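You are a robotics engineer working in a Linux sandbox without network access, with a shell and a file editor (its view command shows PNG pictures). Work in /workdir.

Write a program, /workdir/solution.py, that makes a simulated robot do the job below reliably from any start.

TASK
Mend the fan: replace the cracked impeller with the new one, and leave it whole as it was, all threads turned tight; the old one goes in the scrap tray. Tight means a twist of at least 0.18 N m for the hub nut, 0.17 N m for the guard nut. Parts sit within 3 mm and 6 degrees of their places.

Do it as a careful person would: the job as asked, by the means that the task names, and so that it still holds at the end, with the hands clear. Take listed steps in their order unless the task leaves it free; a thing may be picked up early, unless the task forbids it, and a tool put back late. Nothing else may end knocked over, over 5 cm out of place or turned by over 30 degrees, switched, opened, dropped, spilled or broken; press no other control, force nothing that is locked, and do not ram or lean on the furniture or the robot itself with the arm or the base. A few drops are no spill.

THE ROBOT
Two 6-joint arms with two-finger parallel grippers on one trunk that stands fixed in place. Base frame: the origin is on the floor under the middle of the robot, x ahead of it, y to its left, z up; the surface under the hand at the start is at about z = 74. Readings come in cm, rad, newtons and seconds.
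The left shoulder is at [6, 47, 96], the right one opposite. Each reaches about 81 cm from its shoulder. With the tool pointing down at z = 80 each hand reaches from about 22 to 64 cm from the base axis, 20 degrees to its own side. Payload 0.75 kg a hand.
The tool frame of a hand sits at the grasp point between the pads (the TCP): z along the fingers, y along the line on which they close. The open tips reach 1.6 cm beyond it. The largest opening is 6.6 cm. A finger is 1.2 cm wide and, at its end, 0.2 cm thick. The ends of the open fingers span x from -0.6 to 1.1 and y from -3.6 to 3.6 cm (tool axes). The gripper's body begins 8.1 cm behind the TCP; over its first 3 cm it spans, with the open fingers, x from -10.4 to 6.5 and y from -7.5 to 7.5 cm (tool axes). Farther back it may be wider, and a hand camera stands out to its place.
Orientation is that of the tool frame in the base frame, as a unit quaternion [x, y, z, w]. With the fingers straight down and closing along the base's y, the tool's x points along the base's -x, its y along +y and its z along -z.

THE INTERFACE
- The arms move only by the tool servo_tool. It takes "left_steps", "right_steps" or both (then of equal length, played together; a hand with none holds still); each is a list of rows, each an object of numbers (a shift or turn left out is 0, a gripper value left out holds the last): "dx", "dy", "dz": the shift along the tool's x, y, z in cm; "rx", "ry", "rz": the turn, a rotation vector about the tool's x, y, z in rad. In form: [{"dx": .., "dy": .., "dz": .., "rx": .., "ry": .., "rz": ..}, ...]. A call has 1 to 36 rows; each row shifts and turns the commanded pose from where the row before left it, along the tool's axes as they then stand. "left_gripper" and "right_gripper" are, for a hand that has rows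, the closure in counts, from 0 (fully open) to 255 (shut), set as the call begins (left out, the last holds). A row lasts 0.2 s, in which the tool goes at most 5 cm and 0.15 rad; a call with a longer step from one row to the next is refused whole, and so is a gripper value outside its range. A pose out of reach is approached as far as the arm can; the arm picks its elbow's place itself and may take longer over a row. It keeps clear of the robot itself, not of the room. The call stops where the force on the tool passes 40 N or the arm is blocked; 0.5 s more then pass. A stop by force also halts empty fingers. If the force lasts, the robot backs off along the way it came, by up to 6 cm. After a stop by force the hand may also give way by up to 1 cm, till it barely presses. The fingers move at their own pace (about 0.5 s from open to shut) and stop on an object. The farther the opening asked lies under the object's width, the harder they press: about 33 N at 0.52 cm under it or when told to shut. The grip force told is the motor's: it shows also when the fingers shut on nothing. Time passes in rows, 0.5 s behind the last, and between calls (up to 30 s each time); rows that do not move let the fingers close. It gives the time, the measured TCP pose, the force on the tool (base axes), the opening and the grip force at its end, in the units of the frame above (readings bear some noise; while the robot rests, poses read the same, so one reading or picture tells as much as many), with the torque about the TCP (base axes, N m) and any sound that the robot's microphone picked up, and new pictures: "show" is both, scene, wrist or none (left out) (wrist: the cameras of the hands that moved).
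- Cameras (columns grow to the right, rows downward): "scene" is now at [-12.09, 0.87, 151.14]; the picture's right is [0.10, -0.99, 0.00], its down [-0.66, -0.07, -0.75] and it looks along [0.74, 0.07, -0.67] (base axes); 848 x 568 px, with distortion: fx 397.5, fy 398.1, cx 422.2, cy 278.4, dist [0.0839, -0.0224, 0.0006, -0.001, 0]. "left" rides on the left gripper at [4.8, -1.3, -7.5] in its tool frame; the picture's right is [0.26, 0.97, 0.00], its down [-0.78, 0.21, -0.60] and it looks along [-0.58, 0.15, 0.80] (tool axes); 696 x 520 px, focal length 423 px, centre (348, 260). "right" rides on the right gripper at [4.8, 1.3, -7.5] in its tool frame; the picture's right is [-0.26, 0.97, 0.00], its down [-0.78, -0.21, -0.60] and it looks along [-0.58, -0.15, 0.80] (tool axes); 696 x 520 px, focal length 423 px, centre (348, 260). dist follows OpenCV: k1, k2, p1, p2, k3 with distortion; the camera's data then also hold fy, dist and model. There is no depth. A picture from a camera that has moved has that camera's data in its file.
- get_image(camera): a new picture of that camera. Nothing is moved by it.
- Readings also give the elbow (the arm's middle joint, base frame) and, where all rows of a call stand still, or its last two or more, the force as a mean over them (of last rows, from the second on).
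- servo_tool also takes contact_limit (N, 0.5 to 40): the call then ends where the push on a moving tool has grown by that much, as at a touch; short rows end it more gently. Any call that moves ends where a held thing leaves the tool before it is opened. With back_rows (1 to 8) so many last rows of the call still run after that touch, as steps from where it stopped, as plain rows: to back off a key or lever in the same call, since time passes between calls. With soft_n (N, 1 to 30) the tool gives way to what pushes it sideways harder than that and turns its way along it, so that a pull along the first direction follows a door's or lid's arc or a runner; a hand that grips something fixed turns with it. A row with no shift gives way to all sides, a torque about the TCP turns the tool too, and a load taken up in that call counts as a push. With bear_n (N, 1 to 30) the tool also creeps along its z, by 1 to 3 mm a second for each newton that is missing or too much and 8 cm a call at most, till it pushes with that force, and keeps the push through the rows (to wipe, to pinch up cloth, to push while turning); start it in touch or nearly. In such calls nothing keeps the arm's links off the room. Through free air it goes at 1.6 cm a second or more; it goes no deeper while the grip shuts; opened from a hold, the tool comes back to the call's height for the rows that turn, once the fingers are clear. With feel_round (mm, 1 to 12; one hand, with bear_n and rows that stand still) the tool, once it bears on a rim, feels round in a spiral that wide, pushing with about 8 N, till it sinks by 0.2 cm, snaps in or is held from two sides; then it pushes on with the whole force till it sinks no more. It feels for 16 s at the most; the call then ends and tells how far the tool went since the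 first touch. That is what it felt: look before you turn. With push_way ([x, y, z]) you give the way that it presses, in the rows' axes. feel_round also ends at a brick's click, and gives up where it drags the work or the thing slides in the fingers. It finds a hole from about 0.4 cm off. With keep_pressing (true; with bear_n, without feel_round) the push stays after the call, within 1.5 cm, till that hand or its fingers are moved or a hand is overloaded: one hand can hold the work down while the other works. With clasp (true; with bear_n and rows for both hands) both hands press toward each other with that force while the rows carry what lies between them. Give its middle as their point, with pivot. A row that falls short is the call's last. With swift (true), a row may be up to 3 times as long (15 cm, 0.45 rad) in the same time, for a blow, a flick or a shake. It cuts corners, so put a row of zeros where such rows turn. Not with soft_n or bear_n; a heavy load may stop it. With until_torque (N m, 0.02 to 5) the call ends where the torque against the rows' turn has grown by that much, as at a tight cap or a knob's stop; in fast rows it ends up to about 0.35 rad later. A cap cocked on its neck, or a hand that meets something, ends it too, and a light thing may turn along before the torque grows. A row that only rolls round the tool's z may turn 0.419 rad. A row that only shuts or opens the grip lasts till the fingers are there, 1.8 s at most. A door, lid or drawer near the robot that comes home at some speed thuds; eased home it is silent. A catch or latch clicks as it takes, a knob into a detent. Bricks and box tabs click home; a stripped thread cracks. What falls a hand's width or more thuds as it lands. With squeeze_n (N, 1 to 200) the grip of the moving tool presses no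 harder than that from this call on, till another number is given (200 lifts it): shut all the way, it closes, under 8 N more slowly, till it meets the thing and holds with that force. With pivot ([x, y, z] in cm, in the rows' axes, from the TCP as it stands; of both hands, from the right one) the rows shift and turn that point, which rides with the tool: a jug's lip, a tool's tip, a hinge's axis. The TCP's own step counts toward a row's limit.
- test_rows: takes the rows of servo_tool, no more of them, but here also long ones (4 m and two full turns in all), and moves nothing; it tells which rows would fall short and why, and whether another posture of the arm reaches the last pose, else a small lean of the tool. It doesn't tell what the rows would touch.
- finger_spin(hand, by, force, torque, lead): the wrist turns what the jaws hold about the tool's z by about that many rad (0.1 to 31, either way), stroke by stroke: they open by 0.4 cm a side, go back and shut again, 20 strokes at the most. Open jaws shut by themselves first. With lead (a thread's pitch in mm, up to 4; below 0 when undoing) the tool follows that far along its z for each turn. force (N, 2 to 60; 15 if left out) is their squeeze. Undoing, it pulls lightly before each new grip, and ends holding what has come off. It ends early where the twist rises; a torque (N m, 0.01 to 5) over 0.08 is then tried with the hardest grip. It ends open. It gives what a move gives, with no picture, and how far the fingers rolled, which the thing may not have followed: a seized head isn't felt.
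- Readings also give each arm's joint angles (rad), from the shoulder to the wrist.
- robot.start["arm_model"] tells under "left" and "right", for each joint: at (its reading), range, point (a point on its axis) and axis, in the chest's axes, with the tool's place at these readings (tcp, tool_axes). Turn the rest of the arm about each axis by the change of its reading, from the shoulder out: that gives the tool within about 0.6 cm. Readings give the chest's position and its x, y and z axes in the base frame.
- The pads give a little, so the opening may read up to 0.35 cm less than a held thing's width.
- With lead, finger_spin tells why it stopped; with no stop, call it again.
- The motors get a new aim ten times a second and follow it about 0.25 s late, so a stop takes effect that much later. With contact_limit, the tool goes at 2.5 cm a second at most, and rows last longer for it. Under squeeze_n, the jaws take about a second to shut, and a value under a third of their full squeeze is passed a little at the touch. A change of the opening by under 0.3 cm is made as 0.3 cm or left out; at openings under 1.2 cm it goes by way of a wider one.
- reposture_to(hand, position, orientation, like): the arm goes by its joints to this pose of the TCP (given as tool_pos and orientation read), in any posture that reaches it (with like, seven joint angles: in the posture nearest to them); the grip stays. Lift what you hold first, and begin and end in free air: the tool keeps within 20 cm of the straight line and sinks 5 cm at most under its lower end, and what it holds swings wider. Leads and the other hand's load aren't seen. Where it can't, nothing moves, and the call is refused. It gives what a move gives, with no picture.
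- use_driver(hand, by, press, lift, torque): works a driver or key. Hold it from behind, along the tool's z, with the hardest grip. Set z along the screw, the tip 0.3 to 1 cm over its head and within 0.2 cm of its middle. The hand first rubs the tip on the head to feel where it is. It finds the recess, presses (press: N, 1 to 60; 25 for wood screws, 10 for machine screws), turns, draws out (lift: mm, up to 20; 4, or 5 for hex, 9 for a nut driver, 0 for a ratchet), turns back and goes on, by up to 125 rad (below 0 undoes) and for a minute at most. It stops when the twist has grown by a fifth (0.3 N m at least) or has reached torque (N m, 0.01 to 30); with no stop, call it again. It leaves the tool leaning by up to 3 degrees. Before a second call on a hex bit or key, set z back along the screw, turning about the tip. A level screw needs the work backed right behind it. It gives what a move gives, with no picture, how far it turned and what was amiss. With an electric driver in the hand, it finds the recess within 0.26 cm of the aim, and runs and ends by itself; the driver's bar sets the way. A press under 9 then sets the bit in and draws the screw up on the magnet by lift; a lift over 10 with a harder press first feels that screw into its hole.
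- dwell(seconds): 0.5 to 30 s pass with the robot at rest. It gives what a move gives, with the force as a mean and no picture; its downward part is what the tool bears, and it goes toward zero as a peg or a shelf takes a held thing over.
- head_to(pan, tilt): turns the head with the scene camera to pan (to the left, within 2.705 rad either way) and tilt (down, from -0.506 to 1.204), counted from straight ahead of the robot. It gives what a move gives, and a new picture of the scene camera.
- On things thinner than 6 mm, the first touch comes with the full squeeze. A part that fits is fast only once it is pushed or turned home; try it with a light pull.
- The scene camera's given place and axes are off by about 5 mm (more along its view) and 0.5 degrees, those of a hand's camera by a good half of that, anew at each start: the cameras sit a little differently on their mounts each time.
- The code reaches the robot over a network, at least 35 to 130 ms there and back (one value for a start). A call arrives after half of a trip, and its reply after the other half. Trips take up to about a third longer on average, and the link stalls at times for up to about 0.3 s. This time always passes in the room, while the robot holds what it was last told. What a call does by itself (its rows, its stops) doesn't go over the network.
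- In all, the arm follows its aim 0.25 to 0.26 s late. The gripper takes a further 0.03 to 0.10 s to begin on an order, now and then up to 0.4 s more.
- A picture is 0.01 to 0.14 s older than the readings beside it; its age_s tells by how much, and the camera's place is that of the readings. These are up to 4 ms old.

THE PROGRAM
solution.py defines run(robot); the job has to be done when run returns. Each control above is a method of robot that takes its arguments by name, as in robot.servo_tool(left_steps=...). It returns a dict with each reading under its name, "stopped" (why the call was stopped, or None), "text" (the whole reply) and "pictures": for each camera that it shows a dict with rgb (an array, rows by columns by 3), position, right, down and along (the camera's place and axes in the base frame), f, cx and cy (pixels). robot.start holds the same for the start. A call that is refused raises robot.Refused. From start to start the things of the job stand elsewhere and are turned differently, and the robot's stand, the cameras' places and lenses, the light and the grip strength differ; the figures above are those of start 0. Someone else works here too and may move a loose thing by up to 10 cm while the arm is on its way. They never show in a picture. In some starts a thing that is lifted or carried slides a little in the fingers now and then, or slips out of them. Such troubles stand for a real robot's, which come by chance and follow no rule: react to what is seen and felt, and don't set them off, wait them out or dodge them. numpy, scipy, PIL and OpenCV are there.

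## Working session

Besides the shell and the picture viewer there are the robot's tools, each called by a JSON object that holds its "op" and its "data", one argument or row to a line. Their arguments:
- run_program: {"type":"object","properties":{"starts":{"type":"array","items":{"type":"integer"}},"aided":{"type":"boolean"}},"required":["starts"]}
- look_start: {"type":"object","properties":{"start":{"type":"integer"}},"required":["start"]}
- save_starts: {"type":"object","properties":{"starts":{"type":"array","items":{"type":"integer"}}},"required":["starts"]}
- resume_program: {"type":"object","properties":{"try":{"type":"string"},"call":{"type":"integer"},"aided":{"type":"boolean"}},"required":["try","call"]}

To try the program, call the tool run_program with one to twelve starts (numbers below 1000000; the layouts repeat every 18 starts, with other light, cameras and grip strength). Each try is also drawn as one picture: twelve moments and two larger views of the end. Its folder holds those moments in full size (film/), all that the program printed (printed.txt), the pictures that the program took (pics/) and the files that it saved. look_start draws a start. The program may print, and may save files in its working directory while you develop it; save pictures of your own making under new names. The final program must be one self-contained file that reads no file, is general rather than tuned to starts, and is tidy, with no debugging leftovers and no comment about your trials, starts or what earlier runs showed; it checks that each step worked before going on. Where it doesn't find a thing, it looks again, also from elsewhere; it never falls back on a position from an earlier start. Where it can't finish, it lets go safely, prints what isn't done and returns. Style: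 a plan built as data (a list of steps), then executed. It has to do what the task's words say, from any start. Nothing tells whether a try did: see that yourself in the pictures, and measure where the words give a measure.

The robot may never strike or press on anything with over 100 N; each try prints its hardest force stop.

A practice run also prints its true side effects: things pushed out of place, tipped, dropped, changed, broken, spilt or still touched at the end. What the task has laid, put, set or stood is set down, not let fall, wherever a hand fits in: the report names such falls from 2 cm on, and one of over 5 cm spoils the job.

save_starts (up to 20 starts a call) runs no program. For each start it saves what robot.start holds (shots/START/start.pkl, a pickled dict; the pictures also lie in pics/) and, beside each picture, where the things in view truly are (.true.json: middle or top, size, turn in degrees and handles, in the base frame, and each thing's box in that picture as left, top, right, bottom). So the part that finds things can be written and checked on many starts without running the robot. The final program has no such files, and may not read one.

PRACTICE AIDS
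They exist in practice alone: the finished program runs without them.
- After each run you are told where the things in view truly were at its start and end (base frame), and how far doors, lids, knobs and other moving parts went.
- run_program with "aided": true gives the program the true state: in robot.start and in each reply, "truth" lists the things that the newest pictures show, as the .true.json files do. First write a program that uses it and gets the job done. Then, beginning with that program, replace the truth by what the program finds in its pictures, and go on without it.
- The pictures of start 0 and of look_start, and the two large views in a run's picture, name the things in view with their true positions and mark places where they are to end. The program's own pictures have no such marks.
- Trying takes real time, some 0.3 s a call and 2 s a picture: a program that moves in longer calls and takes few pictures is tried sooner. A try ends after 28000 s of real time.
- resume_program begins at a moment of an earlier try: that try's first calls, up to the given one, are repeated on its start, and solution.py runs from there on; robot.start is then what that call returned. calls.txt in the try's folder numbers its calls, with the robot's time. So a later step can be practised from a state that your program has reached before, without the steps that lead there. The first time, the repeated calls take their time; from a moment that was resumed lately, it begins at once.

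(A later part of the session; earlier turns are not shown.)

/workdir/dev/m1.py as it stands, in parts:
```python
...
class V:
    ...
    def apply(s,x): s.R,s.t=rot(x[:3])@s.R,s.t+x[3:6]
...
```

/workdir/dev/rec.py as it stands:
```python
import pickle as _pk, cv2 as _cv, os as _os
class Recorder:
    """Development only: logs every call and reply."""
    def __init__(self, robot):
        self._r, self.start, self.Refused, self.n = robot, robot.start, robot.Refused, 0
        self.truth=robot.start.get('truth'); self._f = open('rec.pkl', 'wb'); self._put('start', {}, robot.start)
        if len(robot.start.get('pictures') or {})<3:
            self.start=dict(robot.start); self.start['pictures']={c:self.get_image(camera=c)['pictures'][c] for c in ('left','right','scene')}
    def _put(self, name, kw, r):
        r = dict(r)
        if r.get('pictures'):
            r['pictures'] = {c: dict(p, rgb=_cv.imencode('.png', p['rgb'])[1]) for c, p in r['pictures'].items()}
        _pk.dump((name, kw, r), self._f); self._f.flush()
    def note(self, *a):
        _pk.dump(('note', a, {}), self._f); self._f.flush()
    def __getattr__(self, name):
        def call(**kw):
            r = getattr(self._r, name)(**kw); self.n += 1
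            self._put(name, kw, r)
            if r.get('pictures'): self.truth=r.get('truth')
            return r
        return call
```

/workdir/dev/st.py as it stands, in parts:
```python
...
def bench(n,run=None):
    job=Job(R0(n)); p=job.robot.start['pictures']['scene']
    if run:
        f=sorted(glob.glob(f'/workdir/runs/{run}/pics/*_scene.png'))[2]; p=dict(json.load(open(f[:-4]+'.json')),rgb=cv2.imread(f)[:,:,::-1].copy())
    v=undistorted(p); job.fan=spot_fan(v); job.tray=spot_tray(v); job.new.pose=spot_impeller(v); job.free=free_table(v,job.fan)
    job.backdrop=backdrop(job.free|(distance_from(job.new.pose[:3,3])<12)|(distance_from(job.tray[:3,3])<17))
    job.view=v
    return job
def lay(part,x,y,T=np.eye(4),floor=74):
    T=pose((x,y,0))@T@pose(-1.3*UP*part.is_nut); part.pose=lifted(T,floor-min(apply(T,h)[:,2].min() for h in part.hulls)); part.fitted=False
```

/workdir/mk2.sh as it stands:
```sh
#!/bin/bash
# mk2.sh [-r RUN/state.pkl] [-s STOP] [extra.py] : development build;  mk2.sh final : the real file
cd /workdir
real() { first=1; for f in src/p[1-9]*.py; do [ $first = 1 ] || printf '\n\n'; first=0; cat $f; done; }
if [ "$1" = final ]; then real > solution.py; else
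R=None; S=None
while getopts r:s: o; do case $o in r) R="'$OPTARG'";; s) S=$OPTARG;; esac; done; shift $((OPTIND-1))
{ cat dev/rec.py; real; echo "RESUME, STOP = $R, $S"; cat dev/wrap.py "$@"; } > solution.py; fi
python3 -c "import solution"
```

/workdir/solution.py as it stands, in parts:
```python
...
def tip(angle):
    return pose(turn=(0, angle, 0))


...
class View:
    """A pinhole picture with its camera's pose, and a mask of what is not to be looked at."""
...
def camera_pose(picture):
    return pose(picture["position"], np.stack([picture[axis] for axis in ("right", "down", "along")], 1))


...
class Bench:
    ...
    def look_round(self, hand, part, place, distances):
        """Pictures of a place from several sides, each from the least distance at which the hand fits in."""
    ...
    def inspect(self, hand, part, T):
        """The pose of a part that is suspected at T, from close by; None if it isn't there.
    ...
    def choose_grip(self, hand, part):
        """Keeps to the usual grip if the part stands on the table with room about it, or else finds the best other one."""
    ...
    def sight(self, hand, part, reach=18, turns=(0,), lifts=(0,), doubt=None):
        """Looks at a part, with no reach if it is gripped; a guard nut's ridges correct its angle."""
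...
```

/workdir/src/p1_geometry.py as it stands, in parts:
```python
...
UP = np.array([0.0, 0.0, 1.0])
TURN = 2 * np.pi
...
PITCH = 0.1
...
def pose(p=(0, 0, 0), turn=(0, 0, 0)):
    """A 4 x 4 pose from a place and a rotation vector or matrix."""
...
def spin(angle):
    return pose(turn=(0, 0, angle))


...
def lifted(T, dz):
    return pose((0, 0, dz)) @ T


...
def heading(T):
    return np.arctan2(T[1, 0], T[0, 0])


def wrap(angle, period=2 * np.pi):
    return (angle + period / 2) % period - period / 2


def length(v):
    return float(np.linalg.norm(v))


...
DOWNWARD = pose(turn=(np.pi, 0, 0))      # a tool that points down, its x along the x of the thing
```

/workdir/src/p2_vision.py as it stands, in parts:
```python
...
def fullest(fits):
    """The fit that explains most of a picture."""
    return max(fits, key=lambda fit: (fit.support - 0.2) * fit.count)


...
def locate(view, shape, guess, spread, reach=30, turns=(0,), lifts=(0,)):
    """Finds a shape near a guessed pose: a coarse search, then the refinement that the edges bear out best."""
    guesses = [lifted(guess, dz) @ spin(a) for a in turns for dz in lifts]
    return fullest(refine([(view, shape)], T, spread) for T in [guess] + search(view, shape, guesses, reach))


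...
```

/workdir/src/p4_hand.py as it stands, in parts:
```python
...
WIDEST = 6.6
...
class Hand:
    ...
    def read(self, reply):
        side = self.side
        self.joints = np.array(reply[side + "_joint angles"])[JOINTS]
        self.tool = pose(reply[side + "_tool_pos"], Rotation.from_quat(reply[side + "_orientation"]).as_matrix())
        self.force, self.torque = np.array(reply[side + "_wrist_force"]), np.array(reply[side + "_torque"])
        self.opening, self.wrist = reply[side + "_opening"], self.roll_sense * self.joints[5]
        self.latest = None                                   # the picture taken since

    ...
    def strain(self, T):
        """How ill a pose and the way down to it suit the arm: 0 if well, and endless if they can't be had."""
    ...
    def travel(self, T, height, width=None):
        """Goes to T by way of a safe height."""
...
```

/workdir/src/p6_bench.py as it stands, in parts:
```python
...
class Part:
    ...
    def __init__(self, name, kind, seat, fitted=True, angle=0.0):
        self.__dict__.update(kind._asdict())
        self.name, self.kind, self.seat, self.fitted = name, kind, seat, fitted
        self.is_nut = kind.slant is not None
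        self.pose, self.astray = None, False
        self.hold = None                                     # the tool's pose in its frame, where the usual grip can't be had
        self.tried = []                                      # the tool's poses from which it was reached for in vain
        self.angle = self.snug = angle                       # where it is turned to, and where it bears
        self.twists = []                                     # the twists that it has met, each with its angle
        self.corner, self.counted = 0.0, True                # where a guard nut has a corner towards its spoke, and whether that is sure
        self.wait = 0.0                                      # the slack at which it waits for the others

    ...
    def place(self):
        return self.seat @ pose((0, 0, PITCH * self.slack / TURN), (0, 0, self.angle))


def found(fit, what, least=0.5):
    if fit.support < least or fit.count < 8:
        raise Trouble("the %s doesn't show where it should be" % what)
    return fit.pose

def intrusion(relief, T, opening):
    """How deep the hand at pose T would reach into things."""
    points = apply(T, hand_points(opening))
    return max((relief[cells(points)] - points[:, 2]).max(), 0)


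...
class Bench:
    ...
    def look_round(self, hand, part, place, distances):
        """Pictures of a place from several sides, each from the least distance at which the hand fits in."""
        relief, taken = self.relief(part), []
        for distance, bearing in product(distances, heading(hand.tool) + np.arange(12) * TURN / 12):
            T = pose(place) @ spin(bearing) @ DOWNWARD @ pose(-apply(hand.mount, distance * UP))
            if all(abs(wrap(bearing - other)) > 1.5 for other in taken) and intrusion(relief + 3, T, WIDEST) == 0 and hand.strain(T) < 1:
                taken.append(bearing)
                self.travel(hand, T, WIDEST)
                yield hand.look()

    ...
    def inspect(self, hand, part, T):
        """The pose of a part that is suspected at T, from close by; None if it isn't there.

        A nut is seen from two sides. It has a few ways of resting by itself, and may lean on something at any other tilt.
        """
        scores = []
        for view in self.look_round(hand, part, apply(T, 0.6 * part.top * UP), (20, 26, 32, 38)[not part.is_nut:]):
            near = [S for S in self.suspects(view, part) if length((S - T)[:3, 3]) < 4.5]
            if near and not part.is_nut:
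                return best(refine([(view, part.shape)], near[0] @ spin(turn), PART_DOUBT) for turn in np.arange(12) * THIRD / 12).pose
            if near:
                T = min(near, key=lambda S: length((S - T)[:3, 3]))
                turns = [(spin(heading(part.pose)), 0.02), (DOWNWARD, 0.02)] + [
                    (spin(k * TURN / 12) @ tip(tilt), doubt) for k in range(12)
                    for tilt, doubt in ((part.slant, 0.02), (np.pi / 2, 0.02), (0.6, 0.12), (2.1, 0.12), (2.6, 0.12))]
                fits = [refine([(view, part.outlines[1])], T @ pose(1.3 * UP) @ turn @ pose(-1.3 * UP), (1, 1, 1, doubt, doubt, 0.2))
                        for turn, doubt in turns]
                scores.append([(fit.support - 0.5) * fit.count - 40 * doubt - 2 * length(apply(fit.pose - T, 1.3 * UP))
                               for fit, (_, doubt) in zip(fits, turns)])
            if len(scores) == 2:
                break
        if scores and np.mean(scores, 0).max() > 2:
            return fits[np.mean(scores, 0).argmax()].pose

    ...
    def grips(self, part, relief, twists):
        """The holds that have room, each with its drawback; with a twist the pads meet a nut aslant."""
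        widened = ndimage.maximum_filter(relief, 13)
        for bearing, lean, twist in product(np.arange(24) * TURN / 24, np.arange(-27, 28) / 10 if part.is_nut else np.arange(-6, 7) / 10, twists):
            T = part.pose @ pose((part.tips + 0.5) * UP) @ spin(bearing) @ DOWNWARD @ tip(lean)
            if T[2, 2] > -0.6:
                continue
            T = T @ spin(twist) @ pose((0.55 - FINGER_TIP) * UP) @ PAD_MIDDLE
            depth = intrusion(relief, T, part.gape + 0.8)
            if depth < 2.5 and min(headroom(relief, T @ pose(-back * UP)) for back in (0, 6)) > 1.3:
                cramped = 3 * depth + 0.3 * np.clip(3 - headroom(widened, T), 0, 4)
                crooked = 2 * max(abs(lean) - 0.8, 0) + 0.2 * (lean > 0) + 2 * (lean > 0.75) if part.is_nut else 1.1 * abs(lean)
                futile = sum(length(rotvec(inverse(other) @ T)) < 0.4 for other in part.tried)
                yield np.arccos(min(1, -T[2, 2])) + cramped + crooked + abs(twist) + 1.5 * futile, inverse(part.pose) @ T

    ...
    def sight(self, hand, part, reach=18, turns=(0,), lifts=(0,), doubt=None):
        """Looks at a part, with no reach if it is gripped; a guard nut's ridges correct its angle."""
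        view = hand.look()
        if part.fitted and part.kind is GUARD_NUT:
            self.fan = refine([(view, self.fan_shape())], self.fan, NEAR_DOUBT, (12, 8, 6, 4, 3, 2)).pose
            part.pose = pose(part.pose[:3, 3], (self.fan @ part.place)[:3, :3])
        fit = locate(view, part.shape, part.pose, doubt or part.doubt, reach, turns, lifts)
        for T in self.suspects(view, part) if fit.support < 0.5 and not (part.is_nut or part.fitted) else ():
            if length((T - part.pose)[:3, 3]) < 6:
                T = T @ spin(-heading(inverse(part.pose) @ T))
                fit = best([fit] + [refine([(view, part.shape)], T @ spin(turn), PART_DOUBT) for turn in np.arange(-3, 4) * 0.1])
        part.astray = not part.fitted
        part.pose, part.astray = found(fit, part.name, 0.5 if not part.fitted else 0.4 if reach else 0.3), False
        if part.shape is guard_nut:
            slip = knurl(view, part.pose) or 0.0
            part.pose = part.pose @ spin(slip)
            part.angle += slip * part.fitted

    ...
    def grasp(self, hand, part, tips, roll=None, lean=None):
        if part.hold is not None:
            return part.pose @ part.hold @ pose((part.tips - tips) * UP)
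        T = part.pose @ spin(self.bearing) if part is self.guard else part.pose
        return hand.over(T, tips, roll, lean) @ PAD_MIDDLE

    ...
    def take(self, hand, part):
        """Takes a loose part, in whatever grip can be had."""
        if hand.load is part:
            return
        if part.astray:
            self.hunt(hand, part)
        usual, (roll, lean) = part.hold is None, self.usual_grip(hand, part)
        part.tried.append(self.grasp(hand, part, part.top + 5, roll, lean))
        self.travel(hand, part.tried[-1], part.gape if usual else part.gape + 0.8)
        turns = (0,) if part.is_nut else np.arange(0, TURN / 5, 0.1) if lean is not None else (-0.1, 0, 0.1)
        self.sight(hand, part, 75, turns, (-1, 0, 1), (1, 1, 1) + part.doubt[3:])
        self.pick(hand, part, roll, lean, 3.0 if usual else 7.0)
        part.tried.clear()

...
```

```bash
cd /workdir && python3 - <<'E'
p='src/p6_bench.py'
s=open(p).read()
def rep(a,b):
    global s
    assert s.count(a)==1,a
    s=s.replace(a,b)
rep("""        self.tried = []                                      # the tool's poses from which it was reached for in vain
""","""        self.tried = []                                      # the tool's pose and its own, each time it was reached for in vain
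""")
rep("""        for distance, bearing in product(distances, heading(hand.tool) + np.arange(12) * TURN / 12):
            T = pose(place) @ spin(bearing) @ DOWNWARD @ pose(-apply(hand.mount, distance * UP))
            if all(abs(wrap(bearing - other)) > 1.5 for other in taken) and intrusion(relief + 3, T, WIDEST) == 0 and hand.strain(T) < 1:
""","""        for apart, distance, bearing in product((1.5, 0.5), distances, heading(hand.tool) + np.arange(12) * TURN / 12):
            T = pose(place) @ spin(bearing) @ DOWNWARD @ pose(-apply(hand.mount, distance * UP))
            wanted = all(abs(wrap(bearing - other)) > apart for other in taken) and (apart > 1 or len(taken) < 2)
            if wanted and intrusion(relief + 3, T, WIDEST) == 0 and hand.strain(T) < 1:
""")
rep("""                scores.append([(fit.support - 0.5) * fit.count - 40 * doubt - 2 * length(apply(fit.pose - T, 1.3 * UP))
                               for fit, (_, doubt) in zip(fits, turns)])
""","""                scores.append([(fit.support - 0.5) * fit.count - 40 * doubt - 2 * length(apply(fit.pose - T, 1.3 * UP)) + (fit.pose[2, 2] > 0.98)
                               - 2.5 * sum(other[:3, 2] @ fit.pose[:3, 2] > 0.85 for _, other in part.tried)
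                               for fit, (_, doubt) in zip(fits, turns)])
""")
rep("""< 0.4 for other in part.tried)""","""< 0.4 for other, _ in part.tried)""")
rep("""        part.tried.append(self.grasp(hand, part, part.top + 5, roll, lean))
        self.travel(hand, part.tried[-1], part.gape if usual else part.gape + 0.8)
""","""        T = self.grasp(hand, part, part.top + 5, roll, lean)
        part.tried.append((T, part.pose))
        self.travel(hand, T, part.gape if usual else part.gape + 0.8)
""")
rep("""        fit = locate(view, part.shape, part.pose, doubt or part.doubt, reach, turns, lifts)
""","""        fit = locate(view, part.shape, part.pose, doubt or part.doubt, reach, turns, lifts)
        if fit.support < 0.7 and part.is_nut and not part.fitted:
            fit = fullest([fit] + [locate(view, part.shape, lifted(part.pose, lift), doubt or part.doubt, reach) for lift in (-0.5, 0.5)])
""")
open(p,'w').write(s)
E
cat src/p4_hand.py; ls runs | tail -15; ls runs/065_start206 | head -20
```

```text
# ---------------------------------------------------------------- an arm with its hand

JOINTS = [0, 1, 3, 4, 5, 6]                                  # the third reading is a dummy
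STICTION = np.array([6, -13, 10, 8, 8, 9]) * 1e-3            # rad that a joint trails by; signs keep the wiggle small
GREATEST_LAG = np.array([1.6, 1.2, 2.4, 0.06, 0.06, 0.06])   # how far the command may be set off from where the tool is wanted
WIDEST = 6.6
ROLL_LIMIT = 2.88


class Trouble(Exception):
    """A step didn't work."""


class OutOfReach(Trouble):
    pass


def camera_pose(picture):
    return pose(picture["position"], np.stack([picture[axis] for axis in ("right", "down", "along")], 1))


class Hand:
    def __init__(self, robot, side):
        self.robot, self.side = robot, side
        model = robot.start["arm_model"][side]
        chest = pose(robot.start["chest position"], np.array(robot.start["chest axes"]).T)
        self.zero = np.array(model["at"])[JOINTS]
        self.points = apply(chest, np.array(model["point"])[JOINTS])
        self.axes = np.array(model["axis"])[JOINTS] @ chest[:3, :3].T
        self.axes /= np.linalg.norm(self.axes, axis=1)[:, None]
        self.rest = chest @ pose(model["tcp"], np.array(model["tool_axes"]).T)
        self.roll_sense = np.sign(self.axes[5] @ self.rest[:3, 2])
        self.shoulder = self.points[0, :2]
        self.read(robot.start)
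        self.aim, self.lag = self.tool, np.zeros(6)
        self.load, self.held = None, None                    # the loose part in the fingers, and its pose in the tool's frame
        self.mount = inverse(self.tool) @ camera_pose(robot.start["pictures"][side])

    def read(self, reply):
        side = self.side
        self.joints = np.array(reply[side + "_joint angles"])[JOINTS]
        self.tool = pose(reply[side + "_tool_pos"], Rotation.from_quat(reply[side + "_orientation"]).as_matrix())
        self.force, self.torque = np.array(reply[side + "_wrist_force"]), np.array(reply[side + "_torque"])
        self.opening, self.wrist = reply[side + "_opening"], self.roll_sense * self.joints[5]
        self.latest = None                                   # the picture taken since

    def forward(self, joints):
        """The tool's pose at these joint angles, and how it changes with each of them."""
        T, axes, points = np.eye(4), [], []
        for axis, point, angle in zip(self.axes, self.points, joints - self.zero):
            axes.append(T[:3, :3] @ axis)
            points.append(apply(T, point))
            T = T @ pose(point, axis * angle) @ pose(-point)
        T = T @ self.rest
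        return T, np.r_[np.cross(axes, T[:3, 3] - points).T, np.transpose(axes)]

    def solve(self, T):
        """Joint angles for a pose of the tool."""
        joints = self.joints.copy()
        for _ in range(60):
            now, slope = self.forward(joints)
            step = np.linalg.lstsq(slope, difference(T, now), rcond=None)[0]
            joints += step * min(1, 0.4 / (np.abs(step).max() + 1e-12))
            if np.abs(step).max() < 1e-5:
                joints[5] = wrap(joints[5])
                return joints
        raise OutOfReach("a place is out of the %s arm's reach" % self.side)

    def outward(self, T):
        way = np.r_[T[:2, 3] - self.shoulder, 0]
        return way / length(way)

    def reaches(self, T, spare=1.0):
        try:
            self.solve(pose(spare * self.outward(T)) @ T)
        except OutOfReach:
            return False
        return True

    def within_reach(self, T, spare=1.0):
        """T, drawn towards the shoulder as far as it has to be."""
        for _ in range(30):
            if self.reaches(T, spare):
                break
            T = pose(-self.outward(T)) @ T
        return T

    def roll_at(self, T):
        """The wrist's roll at a pose, counted about the tool's z."""
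        return self.roll_sense * self.solve(self.within_reach(T, 0))[5]

    def rolled(self, T, roll):
        """The same place and lean as T, with the wrist at this roll."""
        return T @ spin(roll - self.roll_at(T))

    def over(self, T, tips, roll=None, lean=None):
        """The tool on the z axis of pose T with its tips at some height.

        It is turned like T, or has the wrist at a roll, or leans outward with the camera on top.
        """
        tool = T @ pose((0, 0, tips))
        if lean is not None:
            out = self.outward(T)
            tool = tool @ spin(np.arctan2(out[1], out[0]) + 0.35 - heading(T))
        tool = tool @ DOWNWARD @ tip(lean or 0) @ pose((0, 0, -FINGER_TIP))
        return tool if roll is None else self.rolled(tool, roll)

    def carrying(self, T, roll):
        """The upright tool's pose that puts its round load at T, turned so that the wrist is at this roll."""
        for _ in range(3):
            T = T @ spin(self.roll_at(T @ inverse(self.held)) - roll)
        return T @ inverse(self.held)

    def strain(self, T):
        """How ill a pose and the way down to it suit the arm: 0 if well, and endless if they can't be had."""
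        try:
            joints = np.array([self.solve(P) for P in (pose(self.outward(T)) @ T, T, self.within_reach(lifted(T, 12)))])
        except OutOfReach:
            return np.inf
        swivel, bend, roll = joints[:, 3:].T
        if np.abs(roll).max() > ROLL_LIMIT or np.ptp(roll) > 1.5 or np.abs(swivel).max() > 1.3 or bend.min() < 0.25 or bend.max() > 2.1:
            return np.inf
        return 2 * max(0.6 - bend.min(), 0)

    def lean_for(self, T, tips):
        """The least lean with which the tips get to this height over T."""
        for lean in np.arange(0, 0.66, 0.05):
            if self.reaches(self.over(T, tips, lean=lean), 1.5):
                return lean
        raise OutOfReach("a part lies out of the %s arm's reach" % self.side)

    def play(self, poses, width=None):
        """Runs the commanded pose through these poses, and sees to it that the arm isn't stopped and keeps its load."""
        for first in range(0, len(poses), 36):
            rows, aim = [], self.aim
            for T in poses[first:first + 36]:
                step, aim = inverse(aim) @ T, T
                rows.append(dict(zip(("dx", "dy", "dz", "rx", "ry", "rz"), map(float, np.r_[step[:3, 3], rotvec(step)]))))
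            order = {self.side + "_steps": rows}
            if width is not None:
                order[self.side + "_gripper"] = int(round(255 * (1 - width / WIDEST)))
            reply = self.robot.servo_tool(**order)
            self.read(reply)
            self.aim = self.tool if reply["stopped"] else aim
            if self.load and (self.opening < 0.5 or "left the tool" in (reply["stopped"] or "")):
                part, self.load = self.load, None
                part.pose, part.astray = self.tool @ self.held, True
                raise Trouble("the %s slipped out of the fingers" % part.name)
            if reply["stopped"]:
                raise Trouble("the %s arm was stopped: %s" % (self.side, reply["stopped"]))

    def way(self, T, step=3.5, first=None):
        """Poses on the straight way from the commanded pose to T, the wrist rolling within its range."""
        first = self.aim if first is None else first
        rolls = self.roll_at(first), self.roll_at(T)
        start = first @ spin(-rolls[0])
        change = difference(T @ spin(-rolls[1]), start)
        turn = length(change[3:]) + abs(rolls[1] - rolls[0])
        count = int(np.ceil(max(length(change[:3]) / step, turn / 0.14, 1)))
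        return [nudged(start, change * t) @ spin(np.interp(t, (0, 1), rolls)) for t in np.arange(1, count + 1) / count]

    def move(self, T, width=None):
        self.play(self.way(nudged(T, self.lag)), width)

    def shift(self, by, step=3.5):
        self.play(self.way(pose(by) @ self.aim, step))

    def travel(self, T, height, width=None):
        """Goes to T by way of a safe height."""
        here, goal = nudged(self.aim, -self.lag), self.within_reach(T)
        stations = [self.within_reach(lifted(P, height - P[2, 3])) for P in (here, goal) if P[2, 3] < height - 0.5]
        poses = []
        for station in stations + [goal]:
            poses += self.way(nudged(station, self.lag), first=poses[-1] if poses else None)
        self.play(poses, width)

    def grip(self, width):
        self.play([self.aim], width)

    def roll(self, to, rise=0.0, width=None):
        """Rolls the wrist; with a width, the fingers go there first."""
        angle = to - self.roll_at(self.aim)
        count = int(np.ceil(abs(angle) / 0.41 + 1e-6))
        self.play([self.aim @ pose((0, 0, -rise * t), (0, 0, angle * t)) for t in np.arange(width is None, count + 1) / count], width)

    def learn(self, miss):
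        self.lag = np.clip(self.lag + miss, -GREATEST_LAG, GREATEST_LAG)

    def settle(self, T, within=0.1, tries=2):
        """Brings the read pose to T: a dying wiggle frees the joints from their friction, and what is left is corrected."""
        slope = self.forward(self.solve(T))[1]
        for _ in range(tries):
            goal = nudged(T, self.lag)
            self.play(self.way(goal) + [nudged(goal, slope @ STICTION * 1.5 * (1 - 0.08 * i) * (-1) ** i) for i in range(10)] + [goal])
            miss = difference(T, self.tool)
            if self.force[2] > 14 and miss[2] < -0.3:
                raise Trouble("the %s hand bears on something" % self.side)
            self.learn(miss)
            if length(miss[:3]) < within and length(miss[3:]) < 0.012:
                break

    def wiggle(self):
        slope = self.forward(self.joints)[1]
        self.play([nudged(self.aim, slope @ STICTION * 1.3 * (1 - 0.08 * i) * (-1) ** i) for i in range(10)] + [self.aim])

    def run_up(self, T):
        """A step back from T, from which each joint comes in the way that it goes on turning when the tool sinks."""
        slope = self.forward(self.solve(T))[1]
        sinking = np.linalg.solve(slope, np.r_[-UP, 0, 0, 0])
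        return -2.6 * slope @ (np.where(np.abs(sinking) > 0.001, np.sign(sinking), 1) * np.abs(STICTION))

    def poise(self, T, within=0.08, tries=3):
        """Brings the read pose to T so that the tool can sink from there without swerving."""
        back = self.run_up(T)
        for _ in range(tries):
            goal = nudged(T, self.lag)
            self.play(self.way(nudged(goal, back)) + [nudged(goal, back * t) for t in (1, 0.75, 0.5, 0.25, 0)])
            miss = difference(T, self.tool)
            self.learn(miss * (1 if length(miss[:3]) > 0.25 else 0.5))
            if length(miss[:2]) < within and abs(miss[2]) < 0.25:
                break

    def tap(self, T):
        """Lifts off and comes down gently on T, and a little farther; gives where the tool got to from T."""
        back, goal = self.run_up(T), nudged(T, self.lag)
        self.play([lifted(self.aim, z) for z in (1, 2, 2)] + [nudged(lifted(goal, 0.4), back * t) for t in (1, 1, 0.7, 0.4, 0.15, 0)]
                  + [lifted(goal, z) for z in np.linspace(0.22, -0.25, 5)])
        miss = difference(T, self.tool)
        self.learn(0.4 * miss * [1, 1, 0, 0, 0, 1])
        return -miss[:3]

    def lower(self, depth, step, force, down=-UP):
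        """Sinks step by step until the tool bears on something; tells whether it does."""
        free = self.force[2]
        for _ in range(int(round(depth / step))):
            self.shift(step * down)
            if self.force[2] - free > force:
                return True
            free = min(free, (free + self.force[2]) / 2 + 0.5)
        return False

    def pull(self, height, step, force, up=UP):
        """Rises step by step; if that takes force, it goes back and tells that the thing in the fingers is fast."""
        start = self.aim
        for _ in range(int(round(height / step))):
            self.shift(step * up, 0.4)
            if self.force[2] < -force:
                self.play(self.way(start, 0.4))
                return True
        return False

    def picture(self):
        if self.latest is None:
            self.latest = self.robot.get_image(camera=self.side)["pictures"][self.side]
        return self.latest

    def look(self):
        view = View(self.picture(), self.tool @ self.mount)
        mask_fingers(view, self.tool, self.opening)
        return view

    def look_past_load(self):
        view = self.look()
        for hull in self.load.hulls if self.load else ():
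            view.mask(view.project(apply(self.tool @ self.held, hull)))
        return view

    def calibrate(self):
        """Finds where the camera sits on the hand, from the fingers' outlines at two openings."""
        sights = []
        for width in (WIDEST, 2.4):
            self.grip(width)
            sights.append((View(self.picture(), np.eye(4)), mounted(inverse(self.mount), fingers(self.opening))))
        spread = (0.3, 0.3, 0.3, 0.006, 0.006, 0.006)
        starts = search(*sights[0], [pose((0, 0, z)) for z in (-0.5, -0.25, 0, 0.25, 0.5)], 45, keep=5)
        fit = best(refine(sights, T, spread, prior=np.eye(4)) for T in starts)
        if fit.support < 0.8:
            raise Trouble("the %s camera doesn't show the fingers clearly" % self.side)
        self.mount = self.mount @ inverse(fit.pose)


064_start94
064_start95
064_start96
065_start200
065_start201
065_start202
065_start203
065_start204
065_start205
065_start206
065_start207
065_start208
065_start209
065_start210
065_start211
calls.txt
film.png
log.txt
printed.txt
solution.py
state_00_0.pkl
state_01_10.pkl
state_02_11.pkl
state_03_32.pkl
state_04_92.pkl
state_05_160.pkl
state_06_197.pkl
state_07_250.pkl
state_08_296.pkl
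state_09_356.pkl
state_10_406.pkl
state_11_459.pkl
state_11_486.pkl
state_12_527.pkl
state_13_595.pkl
```

```bash
cd /workdir && python3 - <<'E'
p='src/p6_bench.py'
s=open(p).read()
def rep(a,b):
    global s
    assert s.count(a)==1,a
    s=s.replace(a,b)
rep("""                scores.append([(fit.support - 0.5) * fit.count - 40 * doubt - 2 * length(apply(fit.pose - T, 1.3 * UP)) + (fit.pose[2, 2] > 0.98)
                               - 2.5 * sum(other[:3, 2] @ fit.pose[:3, 2] > 0.85 for _, other in part.tried)
                               for fit, (_, doubt) in zip(fits, turns)])
""","""                scores.append([(fit.support - 0.5) * fit.count - 40 * doubt - 2 * length(apply(fit.pose - T, 1.3 * UP)) + part.odds(fit.pose)
                               for fit, (_, doubt) in zip(fits, turns)])
""")
rep("""        return self.seat @ pose((0, 0, PITCH * self.slack / TURN), (0, 0, self.angle))
""","""        return self.seat @ pose((0, 0, PITCH * self.slack / TURN), (0, 0, self.angle))

    def odds(self, T):
        \"\"\"How much speaks for a pose beforehand: that it is upright does, and that it was reached for in vain doesn't.\"\"\"
        futile = sum(length((other - T)[:3, 3]) < 3 and other[:3, 2] @ T[:3, 2] > 0.85 for _, other in self.tried)
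        return (T[2, 2] > 0.98) - 2.5 * futile
""")
open(p,'w').write(s)
E
cat dev/st.py; cat dev/mock.py; ls runs/064_start89 runs/065_start203 | head -60; ls /tmp/*.pkl; grep -n "tried" dev/*.py
```

```text
"""an offline Job for a layout, with things placed by hand"""
exec(open('/workdir/dev/fo.py').read())
import pickle
class R0:
    def __init__(s,n): s.start=pickle.load(open('/workdir/shots/%d/start.pkl'%(n%18),'rb'))
def bench(n,run=None):
    job=Job(R0(n)); p=job.robot.start['pictures']['scene']
    if run:
        f=sorted(glob.glob(f'/workdir/runs/{run}/pics/*_scene.png'))[2]; p=dict(json.load(open(f[:-4]+'.json')),rgb=cv2.imread(f)[:,:,::-1].copy())
    v=undistorted(p); job.fan=spot_fan(v); job.tray=spot_tray(v); job.new.pose=spot_impeller(v); job.free=free_table(v,job.fan)
    job.backdrop=backdrop(job.free|(distance_from(job.new.pose[:3,3])<12)|(distance_from(job.tray[:3,3])<17))
    job.view=v
    return job
def lay(part,x,y,T=np.eye(4),floor=74):
    T=pose((x,y,0))@T@pose(-1.3*UP*part.is_nut); part.pose=lifted(T,floor-min(apply(T,h)[:,2].min() for h in part.hulls)); part.fitted=False
"""runs the plan on a kinematic dummy with vision stubbed: finds Python errors and reach problems"""
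import sys,time; sys.path.insert(0,'/workdir/dev')
from replay import *
from scipy.spatial.transform import Rotation as Ro
def go(start,verbose=False,hook=None):
    G=module();pose,inverse,Fit=G['pose'],G['inverse'],G['Fit']
    st=pickle.load(open('/workdir/shots/%d/start.pkl'%start,'rb'))
    class Mock:
        class Refused(Exception): pass
        n=0;truth=None;start=st;t=0.0
        def __init__(s):
            s.state=dict(st);s.h={k:G['Hand'](s,k) for k in('left','right')};s.gape={};s.worst=0
        def note(s,*a):pass
        def servo_tool(s,**kw):
            s.n+=1;side='left' if 'left_steps' in kw else 'right';h=s.h[side];T=h.tool
            for r in kw[side+'_steps']:
                v=np.array([r[k] for k in('dx','dy','dz','rx','ry','rz')]);assert np.linalg.norm(v[:3])<=5 and (np.linalg.norm(v[3:])<=0.15 or (np.linalg.norm(v[3:5])<1e-6 and abs(v[5])<=.419)),v
                T=T@pose(v[:3],v[3:]);s.t+=.2
                try:q=h.solve(T)
                except Exception: G['log']('UNREACHABLE',T[:3,3]);print('unreachable',T[:3,3]);q=h.joints
                if abs(q[4])<0.2 or np.abs(q-h.joints).max()>0.8: print('  jump/singular',side,T[:3,3].round(),q.round(2));G['log']('JUMP')
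                h.joints=q
            h.tool=T;S=s.state;s.t+=.6
            S[side+'_joint angles']=list(np.insert(h.joints,2,0));S[side+'_tool_pos']=T[:3,3];S[side+'_orientation']=Ro.from_matrix(T[:3,:3]).as_quat()
            S[side+'_wrist_force']=[0,0,0];S[side+'_torque']=[0,0,0]
            if side+'_gripper' in kw:
                w=6.6*(1-kw[side+'_gripper']/255)
                if w>0:s.gape[side]=w
                else:
                    f=sys._getframe(1)
                    while not any(k in f.f_locals for k in('nut','part')) and f.f_code.co_name not in('grip_knob','rock_guard'):f=f.f_back
                    p=f.f_locals.get('nut') or f.f_locals.get('part');w=p.width if p else 3.78
                S[side+'_opening']=w
            return dict(S,stopped=None,time_s=s.t,text='')
        def get_image(s,camera): s.n+=1;return st
        def head_to(s,**k): s.n+=1;return st
    S=G['_S'];S['robot']=robot=Mock();S['f']=sys.stdout if verbose else open('/tmp/mock%d.log'%start,'w')
    S['job']=job=G['Job'](robot);H=G['Hand'];J=G['Job']
    real=G['refine'];scene=G['undistorted'](st['pictures']['scene']);fan=G['spot_fan'](scene);tr=G['spot_tray'](scene)
    G['refine']=lambda s,T,*a,**k:Fit(T,.9,200);G['locate']=lambda v,s,T,*a,**k:Fit(T,.9,200);G['knurl']=lambda *a:0.0
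    G['spot_fan']=lambda v:fan if job.fan is None else job.fan;G['spot_tray']=lambda v:tr
    H.calibrate=lambda s:None
    class Ch(G['Chart']):
        def __init__(s,v,h=0.0):
            super().__init__(v,h)
            if v.camera[2,3]<140:s.wood=s.seen
    G['Chart']=Ch
    def lower(s,depth,step,force,down=-G['UP']):
        name=sys._getframe(1).f_code.co_name;z=(s.tool@s.held)[2,3]
        goal={'set_down':job.fan[2,3],'scrap_impeller':job.tray[2,3]+.4,'push_home':(job.fan@s.load.seat)[2,3],'feel_for':z-depth}.get(name,z-.45)
        s.shift((0,0,goal-z));return True
    def pull(s,height,step,force,up=G['UP']):
        if sys._getframe(1).f_code.co_name=='start_thread':return True
        s.shift(height*up);return False
    H.lower,H.pull=lower,pull;stroke=J.stroke
    def stroke2(s,nut,by,shut=True):
        stroke(s,nut,by,shut);return 0.055+(by<0)*max(0,8-np.degrees(nut.slack))*.011
    J.stroke=stroke2
    for h in (job.left,job.right):pass
    t=time.process_time();plan=G['PLAN']
    if hook: hook(G,job)
    for i,(text,step,*a) in enumerate(plan):
        G['log']('==== STEP',i,text)
        try:getattr(job,step.__name__)(*a)
        except Exception as e:
            import traceback;print(start,'step',i,repr(e));print(traceback.format_exc()[-500:]);break
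    print('start',start,'t %.0f calls %d cpu %.0f'%(robot.t,robot.n,time.process_time()-t),'tall %.0f'%((job.backdrop>0).sum()/16),[tuple(p.pose[:2,3].round()) for p in job.parts[5:6]])
    return G,job
if __name__=='__main__':
    for s in sys.argv[1:]: go(int(s))
runs/064_start89:
calls.txt
film.png
printed.txt
solution.py

runs/065_start203:
calls.txt
film.png
log.txt
printed.txt
solution.py
state_00_0.pkl
state_01_10.pkl
state_02_11.pkl
state_03_55.pkl
state_04_108.pkl
state_05_164.pkl
state_06_203.pkl
state_07_256.pkl
state_08_297.pkl
state_09_348.pkl
state_10_396.pkl
state_11_443.pkl
state_11_470.pkl
state_12_501.pkl
state_13_565.pkl
state_13_601.pkl
state_13_641.pkl
state_14_697.pkl
state_14_709.pkl
state_14_741.pkl
state_15_798.pkl
state_15_808.pkl
state_15_823.pkl
state_15_845.pkl
state_15_867.pkl
state_15_880.pkl
state_15_890.pkl
state_15_924.pkl
state_15_937.pkl
state_15_959.pkl
state_15_972.pkl
state_15_994.pkl
/tmp/V7.pkl
/tmp/scenes.pkl
/tmp/unw.pkl
dev/cg.py:8:    job.choose_grip(job.left,nut); T=nut.pose@nut.hold; print(nut.hold[:3,2].round(2),T[:3,2].round(2),'body',G['apply'](T,G['BODY'])[:,2].min().round(1)); nut.tried.append(T[:3,2])
dev/cg.py:9:nut.tried.clear()
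```

```bash
cd /workdir && ./mk2.sh -s 99 && timeout 500 python3 dev/mock.py 3 | tail -3; ./mk2.sh final; cat > /tmp/ti.py <<'E'
exec(open('/workdir/dev/st.py').read())
job=bench(0); nut=job.nuts[0]; T=job.fan@nut.place; nut.pose=T; nut.fitted=False
nut.tried.append((job.left.tool,T))
p=job.robot.start['pictures']['left']; v=View(p,camera_pose(p))
n=[0]
def tr(h,T,w=None): n[0]+=1
job.travel=tr; job.left.look=lambda: v
print(len(list(job.look_round(job.left,nut,np.array([67,32,75.]),(20,26,32,38)))), len(list(job.look_round(job.left,nut,np.array([40,32,75.]),(20,26,32,38)))))
job.suspects=lambda v,p:[T]
print(job.inspect(job.left,nut,T), nut.odds(T), nut.odds(T@tip(1)))
lay(nut,45,40,tip(1.19)); job.choose_grip(job.left,nut); print(nut.hold is not None)
nut.hold=None; nut.pose=T
try: job.sight(job.left,nut)
except Trouble as e: print(e)
E
python3 /tmp/ti.py; python3 -m pyflakes solution.py; cp -r src src_066
```

```text
hub nut tight: 0.37 N m
guard nuts tight: 0.30 N m at 13 degrees past the seat, 0.30 N m at 13 degrees past the seat, 0.30 N m at 13 degrees past the seat
start 3 t 1293 calls 954 cpu 56 tall 3038 [(np.float64(39.0), np.float64(-18.0))]
2 3
[[ 0.36  0.13  0.92 54.64]
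 [-0.04  0.99 -0.12  8.37]
 [-0.93  0.    0.36 84.98]
 [ 0.    0.    0.    1.  ]] -1.5 0.0
True
python3.13: No module named pyflakes
```

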